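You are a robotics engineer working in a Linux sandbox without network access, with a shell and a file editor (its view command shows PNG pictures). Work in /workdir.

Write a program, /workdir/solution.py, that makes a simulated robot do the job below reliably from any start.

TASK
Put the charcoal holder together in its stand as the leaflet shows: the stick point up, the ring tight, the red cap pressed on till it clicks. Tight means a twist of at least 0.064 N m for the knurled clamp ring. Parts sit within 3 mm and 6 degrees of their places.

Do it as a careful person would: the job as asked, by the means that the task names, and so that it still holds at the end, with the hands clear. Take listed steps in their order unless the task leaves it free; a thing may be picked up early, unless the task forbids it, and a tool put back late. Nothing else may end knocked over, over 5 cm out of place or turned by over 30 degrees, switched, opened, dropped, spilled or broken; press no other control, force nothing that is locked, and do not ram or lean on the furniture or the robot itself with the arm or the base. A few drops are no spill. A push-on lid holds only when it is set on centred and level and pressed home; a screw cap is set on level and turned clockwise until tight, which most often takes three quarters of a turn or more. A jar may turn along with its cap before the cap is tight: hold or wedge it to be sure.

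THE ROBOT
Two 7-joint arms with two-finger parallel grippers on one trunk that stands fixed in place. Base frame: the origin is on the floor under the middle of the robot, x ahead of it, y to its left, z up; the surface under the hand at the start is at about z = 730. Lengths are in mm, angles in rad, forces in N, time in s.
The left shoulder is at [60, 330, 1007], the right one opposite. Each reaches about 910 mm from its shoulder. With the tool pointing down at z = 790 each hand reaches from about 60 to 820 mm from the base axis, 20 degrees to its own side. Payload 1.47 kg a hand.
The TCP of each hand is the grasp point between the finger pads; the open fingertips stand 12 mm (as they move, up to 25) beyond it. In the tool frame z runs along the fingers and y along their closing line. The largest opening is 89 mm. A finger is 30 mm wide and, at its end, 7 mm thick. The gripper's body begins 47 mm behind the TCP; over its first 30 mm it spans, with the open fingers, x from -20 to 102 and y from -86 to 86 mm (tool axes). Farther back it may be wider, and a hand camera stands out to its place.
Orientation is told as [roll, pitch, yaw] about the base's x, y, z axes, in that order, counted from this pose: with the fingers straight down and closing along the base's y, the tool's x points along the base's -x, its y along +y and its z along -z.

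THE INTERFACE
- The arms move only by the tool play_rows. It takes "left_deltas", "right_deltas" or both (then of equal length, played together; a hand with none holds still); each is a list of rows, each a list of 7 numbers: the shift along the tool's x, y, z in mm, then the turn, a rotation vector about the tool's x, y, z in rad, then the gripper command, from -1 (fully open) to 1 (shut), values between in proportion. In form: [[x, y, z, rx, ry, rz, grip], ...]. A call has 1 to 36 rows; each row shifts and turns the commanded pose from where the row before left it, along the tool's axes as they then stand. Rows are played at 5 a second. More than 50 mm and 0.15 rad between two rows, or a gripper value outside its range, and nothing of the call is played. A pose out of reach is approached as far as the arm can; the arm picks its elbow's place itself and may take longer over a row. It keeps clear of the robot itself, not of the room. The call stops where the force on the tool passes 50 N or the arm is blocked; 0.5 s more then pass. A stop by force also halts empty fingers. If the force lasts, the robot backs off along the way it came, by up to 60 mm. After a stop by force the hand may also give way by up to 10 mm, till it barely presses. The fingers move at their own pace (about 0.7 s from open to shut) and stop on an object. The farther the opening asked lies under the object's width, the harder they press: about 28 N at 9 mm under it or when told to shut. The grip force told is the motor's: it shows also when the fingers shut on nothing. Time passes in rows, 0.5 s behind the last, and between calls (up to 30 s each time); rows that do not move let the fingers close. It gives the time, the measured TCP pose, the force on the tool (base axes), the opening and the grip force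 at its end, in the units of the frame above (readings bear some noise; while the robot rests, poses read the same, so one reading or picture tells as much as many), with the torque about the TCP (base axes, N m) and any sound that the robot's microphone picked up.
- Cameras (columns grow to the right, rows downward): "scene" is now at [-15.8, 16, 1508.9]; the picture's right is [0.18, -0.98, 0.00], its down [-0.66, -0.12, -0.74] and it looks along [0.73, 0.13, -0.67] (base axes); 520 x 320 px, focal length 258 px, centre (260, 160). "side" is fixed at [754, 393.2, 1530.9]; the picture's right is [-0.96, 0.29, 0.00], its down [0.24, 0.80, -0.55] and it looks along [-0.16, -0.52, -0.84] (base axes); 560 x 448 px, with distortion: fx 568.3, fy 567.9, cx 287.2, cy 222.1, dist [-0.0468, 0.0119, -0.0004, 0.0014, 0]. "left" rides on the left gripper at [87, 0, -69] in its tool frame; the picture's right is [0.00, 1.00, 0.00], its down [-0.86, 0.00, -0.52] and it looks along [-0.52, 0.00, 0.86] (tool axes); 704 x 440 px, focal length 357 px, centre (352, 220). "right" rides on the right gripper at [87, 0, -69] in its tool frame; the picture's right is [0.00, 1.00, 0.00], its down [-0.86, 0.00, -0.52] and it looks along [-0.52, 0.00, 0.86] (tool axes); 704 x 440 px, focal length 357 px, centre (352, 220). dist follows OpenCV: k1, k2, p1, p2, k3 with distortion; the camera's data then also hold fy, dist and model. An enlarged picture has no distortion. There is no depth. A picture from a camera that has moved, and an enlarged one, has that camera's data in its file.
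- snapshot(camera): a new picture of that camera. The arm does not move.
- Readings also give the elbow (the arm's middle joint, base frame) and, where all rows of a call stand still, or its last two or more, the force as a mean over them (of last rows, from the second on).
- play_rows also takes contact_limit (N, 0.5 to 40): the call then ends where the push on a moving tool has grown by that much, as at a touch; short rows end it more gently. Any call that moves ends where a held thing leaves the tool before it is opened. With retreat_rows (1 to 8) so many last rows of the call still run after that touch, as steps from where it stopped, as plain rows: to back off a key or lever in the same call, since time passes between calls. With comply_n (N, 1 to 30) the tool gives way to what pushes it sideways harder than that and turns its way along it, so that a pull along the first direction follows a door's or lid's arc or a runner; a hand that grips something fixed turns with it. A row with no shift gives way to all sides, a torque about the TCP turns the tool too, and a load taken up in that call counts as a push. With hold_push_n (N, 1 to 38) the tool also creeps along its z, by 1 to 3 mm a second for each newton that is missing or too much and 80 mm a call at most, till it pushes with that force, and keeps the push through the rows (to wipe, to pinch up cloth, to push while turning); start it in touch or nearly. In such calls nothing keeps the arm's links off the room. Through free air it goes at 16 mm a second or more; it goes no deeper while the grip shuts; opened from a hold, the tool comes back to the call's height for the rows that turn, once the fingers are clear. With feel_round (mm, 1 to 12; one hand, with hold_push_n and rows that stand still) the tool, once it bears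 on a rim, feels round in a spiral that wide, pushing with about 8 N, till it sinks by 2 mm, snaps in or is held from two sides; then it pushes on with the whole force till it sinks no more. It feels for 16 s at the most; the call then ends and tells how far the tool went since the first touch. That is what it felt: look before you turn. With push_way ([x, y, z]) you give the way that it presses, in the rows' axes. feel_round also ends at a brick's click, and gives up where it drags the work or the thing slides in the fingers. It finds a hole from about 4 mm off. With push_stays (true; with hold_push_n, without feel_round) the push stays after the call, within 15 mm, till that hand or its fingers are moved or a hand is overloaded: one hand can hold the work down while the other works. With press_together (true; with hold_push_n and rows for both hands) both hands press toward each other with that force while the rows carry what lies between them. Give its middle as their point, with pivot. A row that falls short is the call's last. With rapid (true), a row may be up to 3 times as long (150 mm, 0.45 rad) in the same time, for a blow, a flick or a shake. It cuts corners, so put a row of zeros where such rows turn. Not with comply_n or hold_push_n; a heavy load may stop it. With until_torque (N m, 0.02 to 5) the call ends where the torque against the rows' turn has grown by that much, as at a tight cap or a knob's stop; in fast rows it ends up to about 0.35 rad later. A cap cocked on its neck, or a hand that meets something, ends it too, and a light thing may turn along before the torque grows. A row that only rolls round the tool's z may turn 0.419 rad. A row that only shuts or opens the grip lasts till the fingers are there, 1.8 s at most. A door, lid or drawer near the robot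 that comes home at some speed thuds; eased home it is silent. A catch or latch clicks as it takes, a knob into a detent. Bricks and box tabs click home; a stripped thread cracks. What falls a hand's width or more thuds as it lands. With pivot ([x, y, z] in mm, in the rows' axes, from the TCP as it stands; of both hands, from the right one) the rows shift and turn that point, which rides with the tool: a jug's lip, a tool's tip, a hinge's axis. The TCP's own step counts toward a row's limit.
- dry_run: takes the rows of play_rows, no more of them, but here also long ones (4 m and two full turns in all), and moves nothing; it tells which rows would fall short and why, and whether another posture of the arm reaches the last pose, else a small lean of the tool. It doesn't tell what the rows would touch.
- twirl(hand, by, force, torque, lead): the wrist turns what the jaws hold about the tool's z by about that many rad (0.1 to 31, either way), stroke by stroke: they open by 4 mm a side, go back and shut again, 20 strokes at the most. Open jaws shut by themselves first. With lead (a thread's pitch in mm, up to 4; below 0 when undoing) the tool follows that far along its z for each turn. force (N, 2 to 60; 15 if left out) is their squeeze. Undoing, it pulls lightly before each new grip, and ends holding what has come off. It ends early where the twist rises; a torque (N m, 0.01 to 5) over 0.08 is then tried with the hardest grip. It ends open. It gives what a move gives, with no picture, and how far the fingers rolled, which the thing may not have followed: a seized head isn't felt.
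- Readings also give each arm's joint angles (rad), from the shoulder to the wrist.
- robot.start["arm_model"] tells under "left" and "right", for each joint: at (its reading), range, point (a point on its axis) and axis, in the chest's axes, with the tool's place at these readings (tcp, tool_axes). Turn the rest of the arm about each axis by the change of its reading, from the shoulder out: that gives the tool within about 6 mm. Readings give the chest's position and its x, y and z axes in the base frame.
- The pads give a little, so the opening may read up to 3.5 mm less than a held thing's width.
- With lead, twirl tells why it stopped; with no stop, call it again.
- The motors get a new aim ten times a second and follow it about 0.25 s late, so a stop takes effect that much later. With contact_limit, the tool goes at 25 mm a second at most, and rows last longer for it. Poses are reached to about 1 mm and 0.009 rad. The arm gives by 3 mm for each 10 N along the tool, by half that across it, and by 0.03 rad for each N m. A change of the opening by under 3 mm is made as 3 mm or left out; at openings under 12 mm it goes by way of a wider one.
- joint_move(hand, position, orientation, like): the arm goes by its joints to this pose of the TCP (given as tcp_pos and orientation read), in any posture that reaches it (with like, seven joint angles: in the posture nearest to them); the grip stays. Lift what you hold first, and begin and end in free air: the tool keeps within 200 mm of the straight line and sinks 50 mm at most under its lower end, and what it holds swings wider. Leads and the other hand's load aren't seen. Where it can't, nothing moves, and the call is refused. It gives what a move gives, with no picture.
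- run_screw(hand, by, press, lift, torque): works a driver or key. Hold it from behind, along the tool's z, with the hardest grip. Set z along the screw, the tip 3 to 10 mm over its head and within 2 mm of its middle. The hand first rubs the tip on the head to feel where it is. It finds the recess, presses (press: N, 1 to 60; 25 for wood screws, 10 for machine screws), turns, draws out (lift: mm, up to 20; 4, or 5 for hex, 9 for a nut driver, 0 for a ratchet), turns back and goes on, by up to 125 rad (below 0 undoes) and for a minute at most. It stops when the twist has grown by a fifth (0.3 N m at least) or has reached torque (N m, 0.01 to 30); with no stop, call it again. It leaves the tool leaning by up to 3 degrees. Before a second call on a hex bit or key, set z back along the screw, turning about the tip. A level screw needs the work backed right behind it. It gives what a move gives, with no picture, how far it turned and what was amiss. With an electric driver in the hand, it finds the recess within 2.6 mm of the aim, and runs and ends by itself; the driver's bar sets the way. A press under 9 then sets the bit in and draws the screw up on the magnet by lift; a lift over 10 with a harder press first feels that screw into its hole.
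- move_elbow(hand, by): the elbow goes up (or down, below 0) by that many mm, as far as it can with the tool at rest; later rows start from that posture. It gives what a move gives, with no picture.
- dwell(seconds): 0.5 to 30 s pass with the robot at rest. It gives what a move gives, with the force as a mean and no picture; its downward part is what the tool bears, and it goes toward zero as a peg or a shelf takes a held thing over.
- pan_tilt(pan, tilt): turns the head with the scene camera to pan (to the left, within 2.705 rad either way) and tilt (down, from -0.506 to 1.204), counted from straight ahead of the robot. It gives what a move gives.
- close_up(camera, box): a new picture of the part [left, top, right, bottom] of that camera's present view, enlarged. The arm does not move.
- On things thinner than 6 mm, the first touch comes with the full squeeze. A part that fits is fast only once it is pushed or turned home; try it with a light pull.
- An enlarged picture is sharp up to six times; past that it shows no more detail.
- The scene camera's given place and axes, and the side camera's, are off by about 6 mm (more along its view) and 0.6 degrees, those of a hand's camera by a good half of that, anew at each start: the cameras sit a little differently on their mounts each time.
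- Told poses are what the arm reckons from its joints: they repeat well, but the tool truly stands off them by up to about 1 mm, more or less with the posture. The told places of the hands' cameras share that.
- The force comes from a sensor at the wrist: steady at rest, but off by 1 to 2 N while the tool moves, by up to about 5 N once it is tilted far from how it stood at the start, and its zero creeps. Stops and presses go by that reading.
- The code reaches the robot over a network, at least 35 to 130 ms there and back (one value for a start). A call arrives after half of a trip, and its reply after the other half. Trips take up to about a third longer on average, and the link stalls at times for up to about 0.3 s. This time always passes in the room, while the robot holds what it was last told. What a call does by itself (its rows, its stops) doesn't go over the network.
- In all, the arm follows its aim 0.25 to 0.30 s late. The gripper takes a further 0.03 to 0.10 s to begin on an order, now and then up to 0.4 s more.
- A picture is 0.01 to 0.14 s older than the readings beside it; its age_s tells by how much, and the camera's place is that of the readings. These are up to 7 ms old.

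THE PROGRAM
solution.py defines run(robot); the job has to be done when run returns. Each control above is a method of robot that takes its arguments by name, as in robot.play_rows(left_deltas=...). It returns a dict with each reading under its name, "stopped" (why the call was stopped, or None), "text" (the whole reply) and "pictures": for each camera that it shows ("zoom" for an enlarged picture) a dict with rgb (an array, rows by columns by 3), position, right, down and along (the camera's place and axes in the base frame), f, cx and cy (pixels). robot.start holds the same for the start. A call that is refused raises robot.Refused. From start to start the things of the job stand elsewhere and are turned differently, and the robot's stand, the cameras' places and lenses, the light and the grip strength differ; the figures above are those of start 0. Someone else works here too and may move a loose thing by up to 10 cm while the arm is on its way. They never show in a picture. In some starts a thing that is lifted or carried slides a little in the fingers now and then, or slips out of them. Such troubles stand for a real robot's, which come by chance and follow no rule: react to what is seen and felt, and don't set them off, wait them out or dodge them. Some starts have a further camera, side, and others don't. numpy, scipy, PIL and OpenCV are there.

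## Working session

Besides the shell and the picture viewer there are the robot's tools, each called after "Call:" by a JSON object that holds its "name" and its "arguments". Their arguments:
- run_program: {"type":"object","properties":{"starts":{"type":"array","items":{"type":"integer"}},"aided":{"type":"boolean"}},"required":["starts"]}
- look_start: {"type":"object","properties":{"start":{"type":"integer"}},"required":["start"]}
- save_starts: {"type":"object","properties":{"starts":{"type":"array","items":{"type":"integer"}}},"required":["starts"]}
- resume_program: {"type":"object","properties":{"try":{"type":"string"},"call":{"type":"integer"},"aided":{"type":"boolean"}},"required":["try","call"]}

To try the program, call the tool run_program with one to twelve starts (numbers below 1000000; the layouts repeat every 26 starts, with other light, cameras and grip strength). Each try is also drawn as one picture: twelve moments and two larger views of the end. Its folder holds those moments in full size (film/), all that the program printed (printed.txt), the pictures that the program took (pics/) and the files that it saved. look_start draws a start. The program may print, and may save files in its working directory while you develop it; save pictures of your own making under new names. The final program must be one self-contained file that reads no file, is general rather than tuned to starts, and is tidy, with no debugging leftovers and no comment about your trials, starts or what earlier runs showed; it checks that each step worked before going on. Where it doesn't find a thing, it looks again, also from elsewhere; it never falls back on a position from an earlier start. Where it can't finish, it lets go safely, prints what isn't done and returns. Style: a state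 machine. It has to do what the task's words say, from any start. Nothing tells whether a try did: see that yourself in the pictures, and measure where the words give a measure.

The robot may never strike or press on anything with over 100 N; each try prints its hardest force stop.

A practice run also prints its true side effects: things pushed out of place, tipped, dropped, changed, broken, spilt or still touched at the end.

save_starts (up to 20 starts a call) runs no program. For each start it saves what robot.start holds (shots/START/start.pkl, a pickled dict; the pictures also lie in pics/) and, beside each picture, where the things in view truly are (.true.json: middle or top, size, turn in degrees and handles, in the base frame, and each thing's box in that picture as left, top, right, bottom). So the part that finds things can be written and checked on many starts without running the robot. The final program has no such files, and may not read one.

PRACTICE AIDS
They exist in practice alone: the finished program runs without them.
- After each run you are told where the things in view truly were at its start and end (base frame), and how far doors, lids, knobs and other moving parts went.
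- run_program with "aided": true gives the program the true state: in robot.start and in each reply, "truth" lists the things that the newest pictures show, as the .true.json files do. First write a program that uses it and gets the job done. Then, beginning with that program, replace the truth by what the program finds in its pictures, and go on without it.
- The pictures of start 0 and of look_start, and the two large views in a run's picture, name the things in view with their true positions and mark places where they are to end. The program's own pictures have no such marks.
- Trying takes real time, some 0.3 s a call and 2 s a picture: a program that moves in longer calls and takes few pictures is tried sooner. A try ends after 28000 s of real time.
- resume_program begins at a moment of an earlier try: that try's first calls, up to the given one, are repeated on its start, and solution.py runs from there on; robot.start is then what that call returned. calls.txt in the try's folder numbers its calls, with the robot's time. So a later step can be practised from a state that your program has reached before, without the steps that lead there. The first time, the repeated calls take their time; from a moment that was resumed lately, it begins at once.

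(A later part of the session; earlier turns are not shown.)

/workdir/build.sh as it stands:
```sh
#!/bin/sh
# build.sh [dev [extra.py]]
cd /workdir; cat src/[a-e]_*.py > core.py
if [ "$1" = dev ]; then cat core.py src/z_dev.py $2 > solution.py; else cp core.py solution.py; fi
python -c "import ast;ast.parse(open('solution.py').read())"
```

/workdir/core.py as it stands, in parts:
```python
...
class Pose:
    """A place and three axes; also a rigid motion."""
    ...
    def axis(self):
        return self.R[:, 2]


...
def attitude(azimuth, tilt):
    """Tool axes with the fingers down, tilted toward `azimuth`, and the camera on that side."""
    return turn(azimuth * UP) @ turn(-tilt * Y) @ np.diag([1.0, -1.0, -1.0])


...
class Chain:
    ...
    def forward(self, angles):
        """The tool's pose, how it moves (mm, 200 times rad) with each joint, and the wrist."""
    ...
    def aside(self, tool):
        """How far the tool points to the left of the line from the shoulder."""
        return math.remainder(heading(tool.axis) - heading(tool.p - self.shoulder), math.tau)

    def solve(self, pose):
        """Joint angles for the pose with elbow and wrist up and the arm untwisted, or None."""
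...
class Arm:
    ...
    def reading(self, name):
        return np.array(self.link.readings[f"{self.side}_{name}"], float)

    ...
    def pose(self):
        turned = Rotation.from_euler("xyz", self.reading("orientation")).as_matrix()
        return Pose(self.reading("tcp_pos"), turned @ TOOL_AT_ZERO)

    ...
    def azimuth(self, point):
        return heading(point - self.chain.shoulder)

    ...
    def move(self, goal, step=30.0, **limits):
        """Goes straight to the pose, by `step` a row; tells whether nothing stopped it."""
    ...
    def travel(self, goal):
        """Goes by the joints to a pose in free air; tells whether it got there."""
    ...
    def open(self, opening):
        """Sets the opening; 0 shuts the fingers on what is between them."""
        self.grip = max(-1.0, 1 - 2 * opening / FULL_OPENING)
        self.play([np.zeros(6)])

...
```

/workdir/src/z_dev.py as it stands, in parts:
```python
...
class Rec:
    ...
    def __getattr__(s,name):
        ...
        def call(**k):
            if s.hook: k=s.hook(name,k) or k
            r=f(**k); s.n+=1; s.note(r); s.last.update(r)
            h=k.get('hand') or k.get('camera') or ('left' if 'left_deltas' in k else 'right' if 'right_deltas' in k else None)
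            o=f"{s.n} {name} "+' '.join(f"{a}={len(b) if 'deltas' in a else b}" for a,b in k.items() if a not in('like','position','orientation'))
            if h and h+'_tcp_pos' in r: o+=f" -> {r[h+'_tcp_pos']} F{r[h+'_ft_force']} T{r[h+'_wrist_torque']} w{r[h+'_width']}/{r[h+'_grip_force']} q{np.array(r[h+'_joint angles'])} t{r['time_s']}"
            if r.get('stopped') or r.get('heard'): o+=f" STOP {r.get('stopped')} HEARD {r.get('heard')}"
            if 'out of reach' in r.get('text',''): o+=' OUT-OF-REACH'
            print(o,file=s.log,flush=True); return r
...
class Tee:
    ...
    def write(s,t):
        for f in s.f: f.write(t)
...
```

View /workdir/o.jpg

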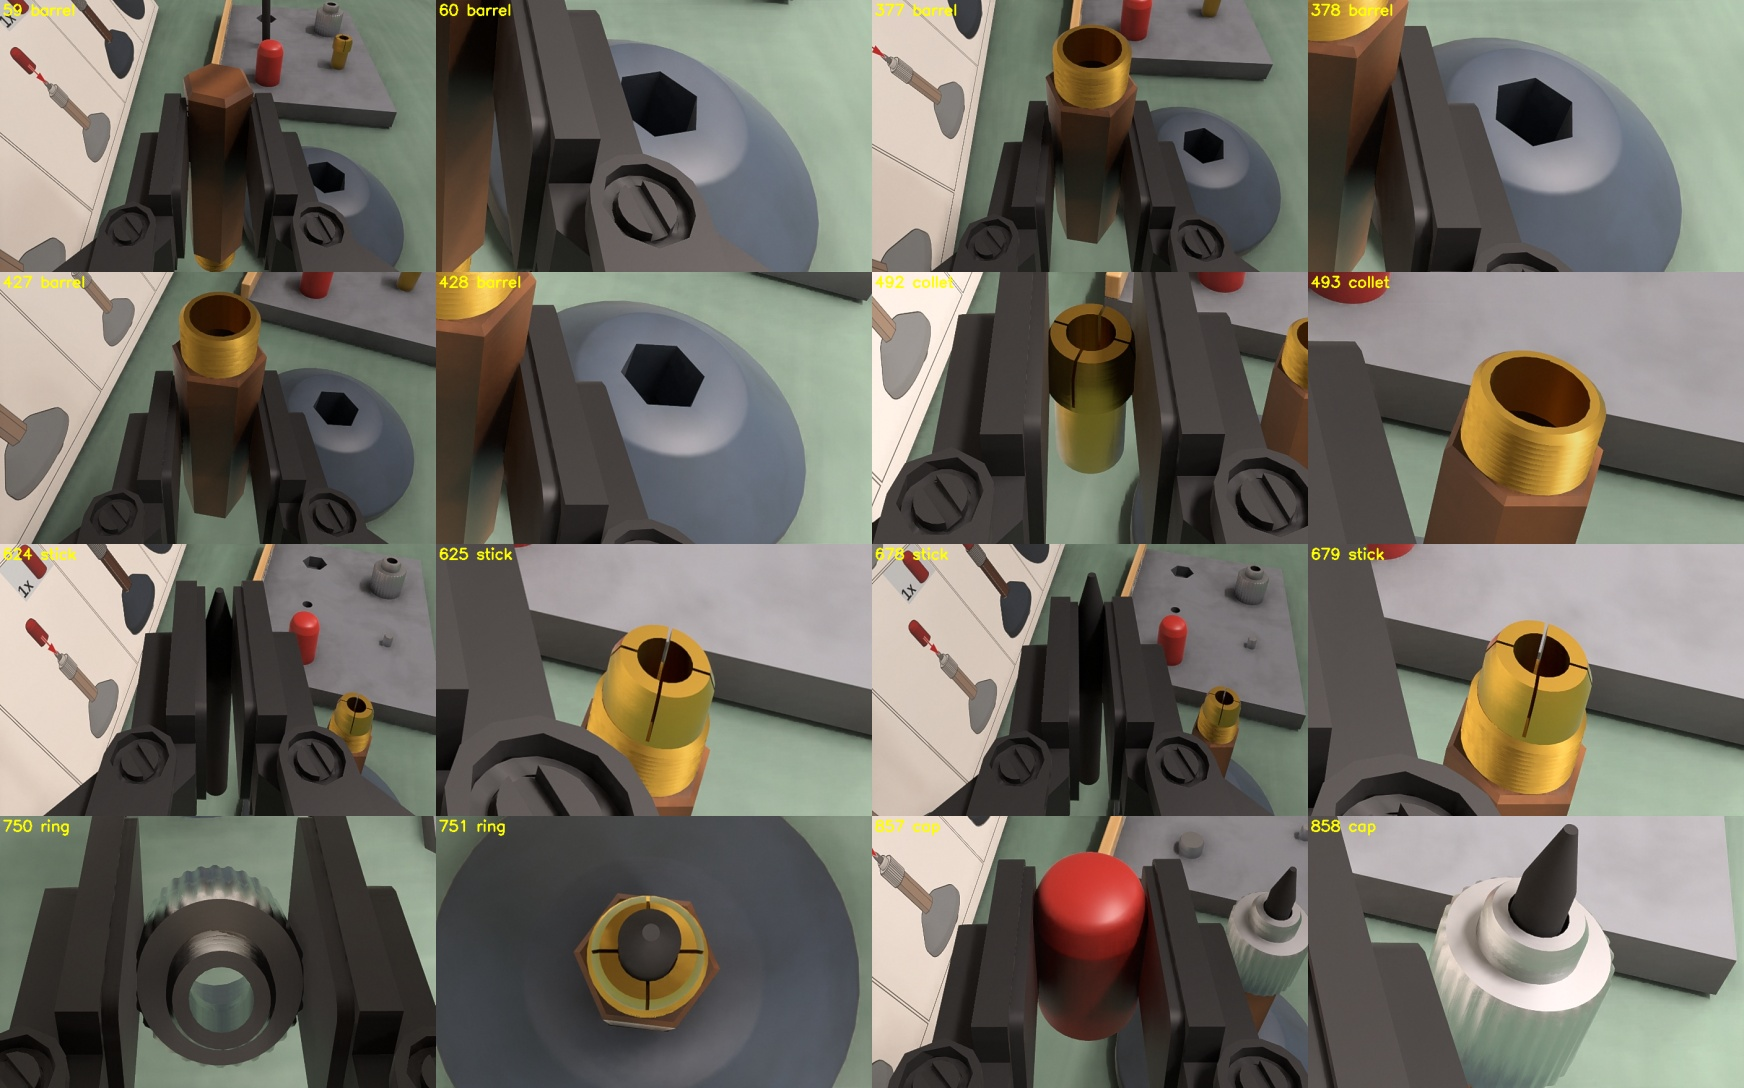

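```bash
cd /workdir && sed -n '626,637p;1007,1019p;1055,1066p;1083,1088p' runs/025_start30/log.txt | cut -c1-420; sed -n 55,58p runs/025_start27/calls.txt | cut -c1-400;  sed -n '613,617p;797,801p;981,985p;1208,1213p' runs/025_start30/log.txt | cut -c1-200
```

```text
   FIT barrel q=0.42 moved=[ 0.8  1.3 -0.3] mid=[711.  256.  832.8] tilt=0.0 err=[ 1.  -0.  -0.2] true_tilt=2
   FIT barrel q=0.31 moved=[ 0.7 -6.3  1.7] mid=[710.7 248.8 810.8] tilt=0.5 err=[  0.7  -7.2 -22.2] true_tilt=2
   FIT barrel q=0.30 moved=[ 1.  -8.9  4.1] mid=[710.7 251.7 820.9] tilt=7.3 err=[  0.7  -4.3 -12.1] true_tilt=2
   FIT barrel q=0.39 moved=[ 0.8 -6.6  2.3] mid=[710.9 249.  827.4] tilt=1.2 err=[ 0.9 -7.  -5.6] true_tilt=2
   FIT barrel q=0.44 moved=[ 0.5 -4.9 -4.3] mid=[710.5 250.5 828.9] tilt=0.9 err=[ 0.5 -5.5 -4.1] true_tilt=2
   FIT barrel q=0.35 moved=[ 0.  -5.1 -5.1] mid=[710.  254.4 835.8] tilt=5.9 err=[ 0.  -1.6  2.8] true_tilt=2
   FIT barrel q=0.31 moved=[0.4 5.3 3.9] mid=[711.2 253.3 814.7] tilt=0.5 err=[  1.2  -2.7 -18.3] true_tilt=2
   FIT barrel q=0.33 moved=[-0.   3.9  1.4] mid=[711.  254.5 822.5] tilt=5.9 err=[  1.   -1.5 -10.5] true_tilt=2
   FIT barrel q=0.44 moved=[-0.   1.2  1.2] mid=[710.5 250.1 828.6] tilt=1.1 err=[ 0.5 -5.9 -4.4] true_tilt=2
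   FIT barrel q=0.45 moved=[-0.4  5.3  1.9] mid=[709.8 254.3 830.7] tilt=1.1 err=[-0.2 -1.7 -2.3] true_tilt=2
   FIT barrel q=0.61 moved=[-0.4  4.2 -2.6] mid=[710.  255.6 833.5] tilt=2.3 err=[-0.  -0.4  0.5] true_tilt=2
378 close_up camera=left box=[363, 247, 583, 384]
== grasp stick left 930
588 play_rows left_deltas=4 contact_limit=4 -> [458.0, -28.6, 759.2] F[-0.4, -1.0, -0.1] T[0.13, -0.05, 0.01] w28.3/0.0 q[ 0.7  0.5  0.   2.  -0.   0.6 -0.8] t863.9
589 play_rows left_deltas=9 contact_limit=2 -> [457.8, -28.5, 754.9] F[-0.5, -0.9, -0.2] T[0.12, -0.05, 0.02] w28.3/0.0 q[ 0.7  0.5  0.   2.  -0.   0.6 -0.8] t866.1 STOP stopped in row 8 (left hand): the force on the tool changed by as much as was asked; the commanded pose now lies on the row's line, as far along as the tool got HEARD None
590 play_rows left_deltas=1 -> [457.9, -28.5, 756.2] F[-0.3, -0.8, -0.3] T[0.11, -0.02, 0.01] w28.3/0.0 q[ 0.7  0.5  0.   2.  -0.   0.6 -0.8] t866.9
591 play_rows left_deltas=1 -> [457.9, -28.4, 756.1] F[-0.3, -0.5, -0.5] T[0.07, -0.03, 0.01] w8.0/27.0 q[ 0.7  0.5  0.   2.  -0.   0.6 -0.8] t867.9
592 play_rows left_deltas=4 -> [457.6, -28.4, 776.4] F[-0.4, -0.5, -0.4] T[0.07, -0.04, 0.01] w8.0/26.9 q[ 0.7  0.5  0.   2.  -0.   0.7 -0.8] t869.3
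== carry stick left 935
593 play_rows left_deltas=4 -> [458.5, -28.7, 885.4] F[-0.2, -0.9, -0.5] T[0.11, -0.01, 0.01] w0.0/21.6 q[ 0.7  0.3  0.   1.9 -0.   0.9 -0.8] t870.9 STOP stopped in row 4 (left hand): the held thing left the tool; the commanded pose is now the measured one HEARD None
594 dwell seconds=0.5
595 play_rows left_deltas=1 -> [458.6, -28.7, 885.4] F[-0.2, -0.8, -0.5] T[0.09, -0.02, 0.01] w19.9/0.1 q[ 0.7  0.3  0.   1.9 -0.   0.9 -0.8] t873.2
596 play_rows left_deltas=2 -> [458.1, -28.2, 922.7] F[-0.2, -0.3, -0.3] T[0.03, -0.02, 0.01] w19.9/0.1 q[ 0.7  0.3  0.1  1.8 -0.   1.  -0.8] t874.2
597 dwell seconds=4
stick: it has left the fingers
== grasp stick left 960
614 play_rows left_deltas=3 contact_limit=4 -> [457.9, -30.1, 759.5] F[-0.1, -1.1, -0.1] T[0.16, -0.01, 0.02] w28.3/0.0 q[ 0.7  0.5  0.   2.  -0.   0.6 -0.8] t905.6
615 play_rows left_deltas=9 contact_limit=2 -> [457.8, -29.6, 755.0] F[-0.1, -0.5, -0.3] T[0.06, 0.0, 0.02] w28.3/0.1 q[ 0.7  0.5  0.   2.  -0.   0.6 -0.8] t908.0 STOP stopped in row 9 (left hand): the force on the tool changed by as much as was asked; the commanded pose now lies on the row's line, as far along as the tool got HEARD None
616 play_rows left_deltas=1 -> [457.4, -29.7, 756.1] F[-0.2, -0.5, -0.5] T[0.06, -0.01, 0.01] w28.3/0.0 q[ 0.7  0.5  0.   2.  -0.   0.6 -0.8] t908.8
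617 play_rows left_deltas=1 -> [457.4, -29.7, 756.1] F[-0.3, -0.5, -0.5] T[0.06, -0.03, 0.01] w7.7/27.0 q[ 0.7  0.5  0.   2.  -0.   0.6 -0.8] t910.1
618 play_rows left_deltas=5 -> [457.3, -29.6, 776.5] F[-0.7, -0.7, -0.5] T[0.07, -0.1, 0.0] w7.7/27.2 q[ 0.7  0.5  0.   2.  -0.   0.7 -0.8] t911.7
== carry stick left 965
619 play_rows left_deltas=4 -> [457.3, -28.9, 888.9] F[-0.3, -0.4, -1.0] T[0.05, -0.03, 0.02] w7.7/27.0 q[ 0.7  0.3  0.1  1.9 -0.   1.  -0.8] t913.1
620 play_rows left_deltas=6 -> [360.1, -28.9, 1028.9] F[-0.4, -0.6, -0.9] T[0.06, -0.04, 0.01] w7.7/26.6 q[ 0.7 -0.   0.1  1.9  0.   1.3 -0.7] t915.1
621 joint_move hand=left -> [690.4, 287.7, 1075.0] F[-0.3, -0.7, -0.9] T[-0.12, -0.02, 0.09] w7.7/26.6 q[-0.3  0.5 -0.1  1.6  1.6  1.6 -2.1] t918.9
622 play_rows left_deltas=14 contact_limit=5 -> [689.8, 288.3, 935.6] F[-0.1, -0.7, -1.0] T[-0.14, -0.04, 0.06] w7.7/27.2 q[-0.3  0.8 -0.1  1.6  1.6  1.6 -2.4] t925.9
623 dwell seconds=0.5
== survey stick left 981
626 play_rows left_deltas=1 -> [689.7, 288.6, 962.4] F[-0.6, -0.6, -0.2] T[-0.05, 0.0, 0.13] w7.7/26.7 q[-0.3  0.7 -0.1  1.6  1.6  1.6 -2.3] t928.3
627 play_rows left_deltas=5 -> [689.8, 289.5, 1102.5] F[-0.5, -0.4, -0.8] T[-0.11, -0.03, 0.11] w7.7/26.8 q[-0.3  0.5 -0.1  1.6  1.6  1.6 -2.1] t930.0
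628 play_rows left_deltas=15 contact_limit=8 -> [617.0, 411.0, 1019.6] F[0.0, -0.9, -0.2] T[0.09, 0.0, 0.08] w0.0/22.1 q[-0.1 -0.1 -0.1  2.2  0.6  0.5 -0.7] t937.1 STOP stopped in row 13 (left hand): the held thing left the tool; the commanded pose is now the measured one HEARD thud
629 joint_move hand=left -> [580.0, -0.6, 1010.0] F[0.1, -0.8, -0.5] T[0.09, -0.02, 0.08] w0.0/21.7 q[ 0.8  0.2 -0.1  1.9 -0.5  0.7  1. ] t939.9
630 play_rows left_deltas=1 -> [580.1, -0.2, 1010.1] F[-0.1, -0.7, -0.6] T[0.08, -0.05, 0.07] w88.9/0.0 q[ 0.8  0.2 -0.1  1.9 -0.5  0.7  0.9] t941.3
55 89.6 s play_rows
56 90.7 s dwell
57 92.5 s joint_move
58 94.8 s play_rows
== grasp barrel left 615
368 play_rows left_deltas=7 contact_limit=4 -> [460.9, -14.8, 762.5] F[0.4, -0.6, 0.0] T[0.08, 0.06, 0.03] w40.2/0.0 q[ 0.8  0.6 -0.   1.8 -0.2  0.9 -0.6] t531.9
369 play_rows left_deltas=9 contact_limit=2 -> [461.2, -15.1, 757.2] F[0.2, 0.0, -0.2] T[0.01, 0.04, 0.01] w40.2/0.1 q[ 0.8  0.6 -0.   1.8 -0.2  0.9 -0.6] t534.3
370 play_rows left_deltas=1 -> [460.7, -15.8, 758.3] F[-0.3, -0.7, 1.6] T[0.0, 0.07, 0.0] w22.8/27.0 q[ 0.8  0.6 -0.   1.8 -0.2  0.9 -0.6] t535.5
371 play_rows left_deltas=4 -> [462.4, -14.8, 774.9] F[0.3, 0.0, -0.4] T[-0.01, 0.05, 0.02] w22.8/26.9 q[ 0.8  0.6 -0.   1.8 -0.2  1.  -0.6] t537.0
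== grasp collet left 774
483 play_rows left_deltas=5 contact_limit=4 -> [621.4, 89.9, 778.9] F[-0.2, -0.5, 0.5] T[0.07, -0.02, 0.02] w35.7/0.1 q[ 0.4  0.7  0.   1.7  0.   0.8 -0.9] t700.0
484 play_rows left_deltas=9 contact_limit=2 -> [621.2, 89.9, 773.5] F[-0.2, 0.2, 1.7] T[0.02, 0.06, 0.01] w36.0/0.2 q[ 0.4  0.7  0.   1.7  0.   0.7 -0.9] t702.4
485 play_rows left_deltas=1 -> [621.4, 89.4, 774.1] F[-0.3, -0.9, 3.6] T[0.18, 0.03, 0.01] w15.7/27.0 q[ 0.4  0.7  0.   1.7  0.   0.7 -0.9] t703.9
486 play_rows left_deltas=4 -> [620.7, 89.8, 792.9] F[-0.5, -0.7, -0.5] T[0.09, -0.07, 0.01] w15.7/27.2 q[ 0.3  0.6  0.   1.7  0.   0.8 -0.9] t705.3
== grasp stick left 891
569 play_rows left_deltas=4 contact_limit=4 -> [681.1, 47.8, 778.5] F[-0.4, -0.3, 0.0] T[0.04, -0.06, 0.01] w28.3/0.0 q[ 0.4  1.   0.   1.1 -0.   1.  -1.5] t822.8
570 play_rows left_deltas=9 contact_limit=2 -> [680.9, 47.6, 773.0] F[-1.0, -0.3, 1.9] T[0.06, -0.04, 0.0] w28.3/0.6 q[ 0.4  1.   0.   1.1 -0.   1.  -1.5] t825.2
571 play_rows left_deltas=1 -> [680.8, 47.5, 772.9] F[-1.2, -0.1, 2.6] T[0.03, -0.05, 0.01] w8.0/26.6 q[ 0.4  1.   0.   1.1 -0.   1.  -1.5] t826.2
572 play_rows left_deltas=4 -> [681.0, 48.1, 791.7] F[0.0, -0.7, -0.6] T[0.09, 0.01, 0.0] w8.0/26.9 q[ 0.4  0.9  0.   1.1 -0.   1.1 -1.5] t827.7
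== grasp stick left 1051
668 play_rows left_deltas=4 contact_limit=4 -> [677.3, 394.4, 759.5] F[0.0, -0.3, -0.5] T[0.02, 0.0, 0.02] w27.6/0.1 q[-0.1  0.8 -0.   1.6  0.   0.8  0.1] t996.4
669 play_rows left_deltas=9 contact_limit=2 -> [676.6, 394.6, 754.9] F[-0.1, -0.6, -0.4] T[0.06, 0.0, 0.01] w27.6/0.0 q[-0.1  0.8 -0.   1.6  0.   0.8  0.1] t998.7 STOP stopped in row 8 (left hand): th
670 play_rows left_deltas=1 -> [676.7, 394.3, 756.2] F[-0.1, -0.7, -1.0] T[0.09, -0.01, 0.0] w27.6/0.0 q[-0.1  0.8 -0.   1.6  0.   0.8  0.1] t999.6
671 play_rows left_deltas=1 -> [676.7, 394.3, 756.3] F[-0.2, -0.7, -1.0] T[0.08, -0.02, 0.0] w8.0/27.5 q[-0.1  0.8 -0.   1.6  0.   0.8  0.1] t1000.8
672 play_rows left_deltas=4 -> [676.3, 394.4, 775.9] F[0.1, -0.8, -0.9] T[0.1, 0.02, 0.01] w8.0/27.1 q[-0.1  0.7 -0.   1.6  0.   0.9  0.1] t1002.2
```

```bash
cd /workdir && python - <<'E'
s=open('src/z_dev.py').read()
s=s.replace("            r=f(**k); s.n+=1;","            try: r=f(**k)\n            except s.Refused as e: print('REFUSED',name,{a:np.round(b,1) for a,b in k.items() if a in('position','like')},str(e)[:300],file=s.log,flush=True); raise\n            s.n+=1;")
open('src/z_dev.py','w').write(s)
E
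cat > x_level.py <<'E'

def setup(job,rec):
    import random
    rnd=random.Random(int(abs(rec.start['right_tcp_pos'][1]*1000)))
    def go():
        for arm in job.arms: arm.travel(arm.home)
        for arm in job.arms:
            for k in range(10):
                while True:
                    p=np.array([rnd.uniform(400,600),rnd.uniform(-150,150),1010]); a=Pose(p,attitude(rnd.uniform(-3.1,3.1),rnd.uniform(-.2,.2)))
                    t=np.array([rnd.uniform(560,700),rnd.uniform(0,260),1040]); e=Pose(t,attitude(arm.azimuth(t)+rnd.choice((-1,1))*rnd.uniform(0.8,1.4),rnd.choice((1.17,1.37,1.57,1.77))))
                    if arm.chain.solve(a) is not None and arm.chain.solve(e) is not None: break
                arm.travel(a); print('CASE',arm.side,p,t,'aside',round(arm.chain.aside(e),1),'tilt',round(math.acos(-e.axis[2]),2),arm.reading('joint angles'),arm.chain.solve(e),file=rec.log)
                ok=arm.travel(e)
                if not ok:
                    ok=arm.move(e); q=arm.reading('joint angles'); print('  CART',ok,q,'wrist',round(arm.chain.forward(q)[2][2]-arm.pose.p[2]),'err',np.linalg.norm(arm.pose.p-e.p).round(),file=rec.log)
                arm.travel(arm.home)
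    job.run=go
E
./build.sh dev x_level.py
```

```text
(no output)
```

Call:
{"name": "run_program", "arguments": {"starts": [27,30]}}

```text
start 27: the program ran to its end; ended at 217 s after 62 calls; force stops 0; side effects: none; picture: runs/026_start27/film.png
truly, at the start (base frame, mm): iron holder stand middle [657.0, 104.0, 748.0], turned -88.0 degrees; walnut holder barrel middle [683.0, -132.0, 782.0], turned -88.0 degrees; brass collet middle [614.0, -40.0, 763.0], turned -88.0 degrees; thick charcoal stick middle [680.0, -67.0, 777.0], turned -88.0 degrees; knurled clamp ring middle [617.0, -110.0, 764.0], turned -88.0 degrees; red point cap middle [678.0, -7.0, 767.0], turned -88.0 degrees; holder parts board middle [655.0, -73.0, 746.0], turned -88.0 degrees; leaflet middle [914.0, 34.0, 863.0], turned -91.0 degrees
truly, at the end (base frame, mm): iron holder stand middle [657.0, 104.0, 748.0], turned -88.0 degrees; walnut holder barrel middle [683.0, -132.0, 782.0], turned -88.0 degrees; brass collet middle [614.0, -40.0, 763.0], turned -88.0 degrees; thick charcoal stick middle [680.0, -67.0, 777.0], turned -88.0 degrees; knurled clamp ring middle [617.0, -110.0, 764.0], turned -88.0 degrees; red point cap middle [678.0, -7.0, 767.0], turned -88.0 degrees
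real 118 calls 62 sim 216.8

start 30: the program ran to its end; ended at 201 s after 62 calls; force stops 0; side effects: none; picture: runs/026_start30/film.png
truly, at the start (base frame, mm): iron holder stand middle [649.0, 202.0, 748.0], turned -72.0 degrees; walnut holder barrel middle [680.0, -40.0, 782.0], turned -90.0 degrees; brass collet middle [615.0, 55.0, 763.0], turned -90.0 degrees; thick charcoal stick middle [680.0, 25.0, 777.0], turned -90.0 degrees; knurled clamp ring middle [615.0, -15.0, 764.0], turned -90.0 degrees; red point cap middle [680.0, 85.0, 767.0], turned -90.0 degrees
truly, at the end (base frame, mm): iron holder stand middle [649.0, 202.0, 748.0], turned -72.0 degrees; walnut holder barrel middle [680.0, -40.0, 782.0], turned -90.0 degrees; brass collet middle [615.0, 55.0, 763.0], turned -90.0 degrees; thick charcoal stick middle [680.0, 25.0, 777.0], turned -90.0 degrees; knurled clamp ring middle [615.0, -15.0, 764.0], turned -90.0 degrees; red point cap middle [680.0, 85.0, 767.0], turned -90.0 degrees
real 109 calls 62 sim 200.9
```

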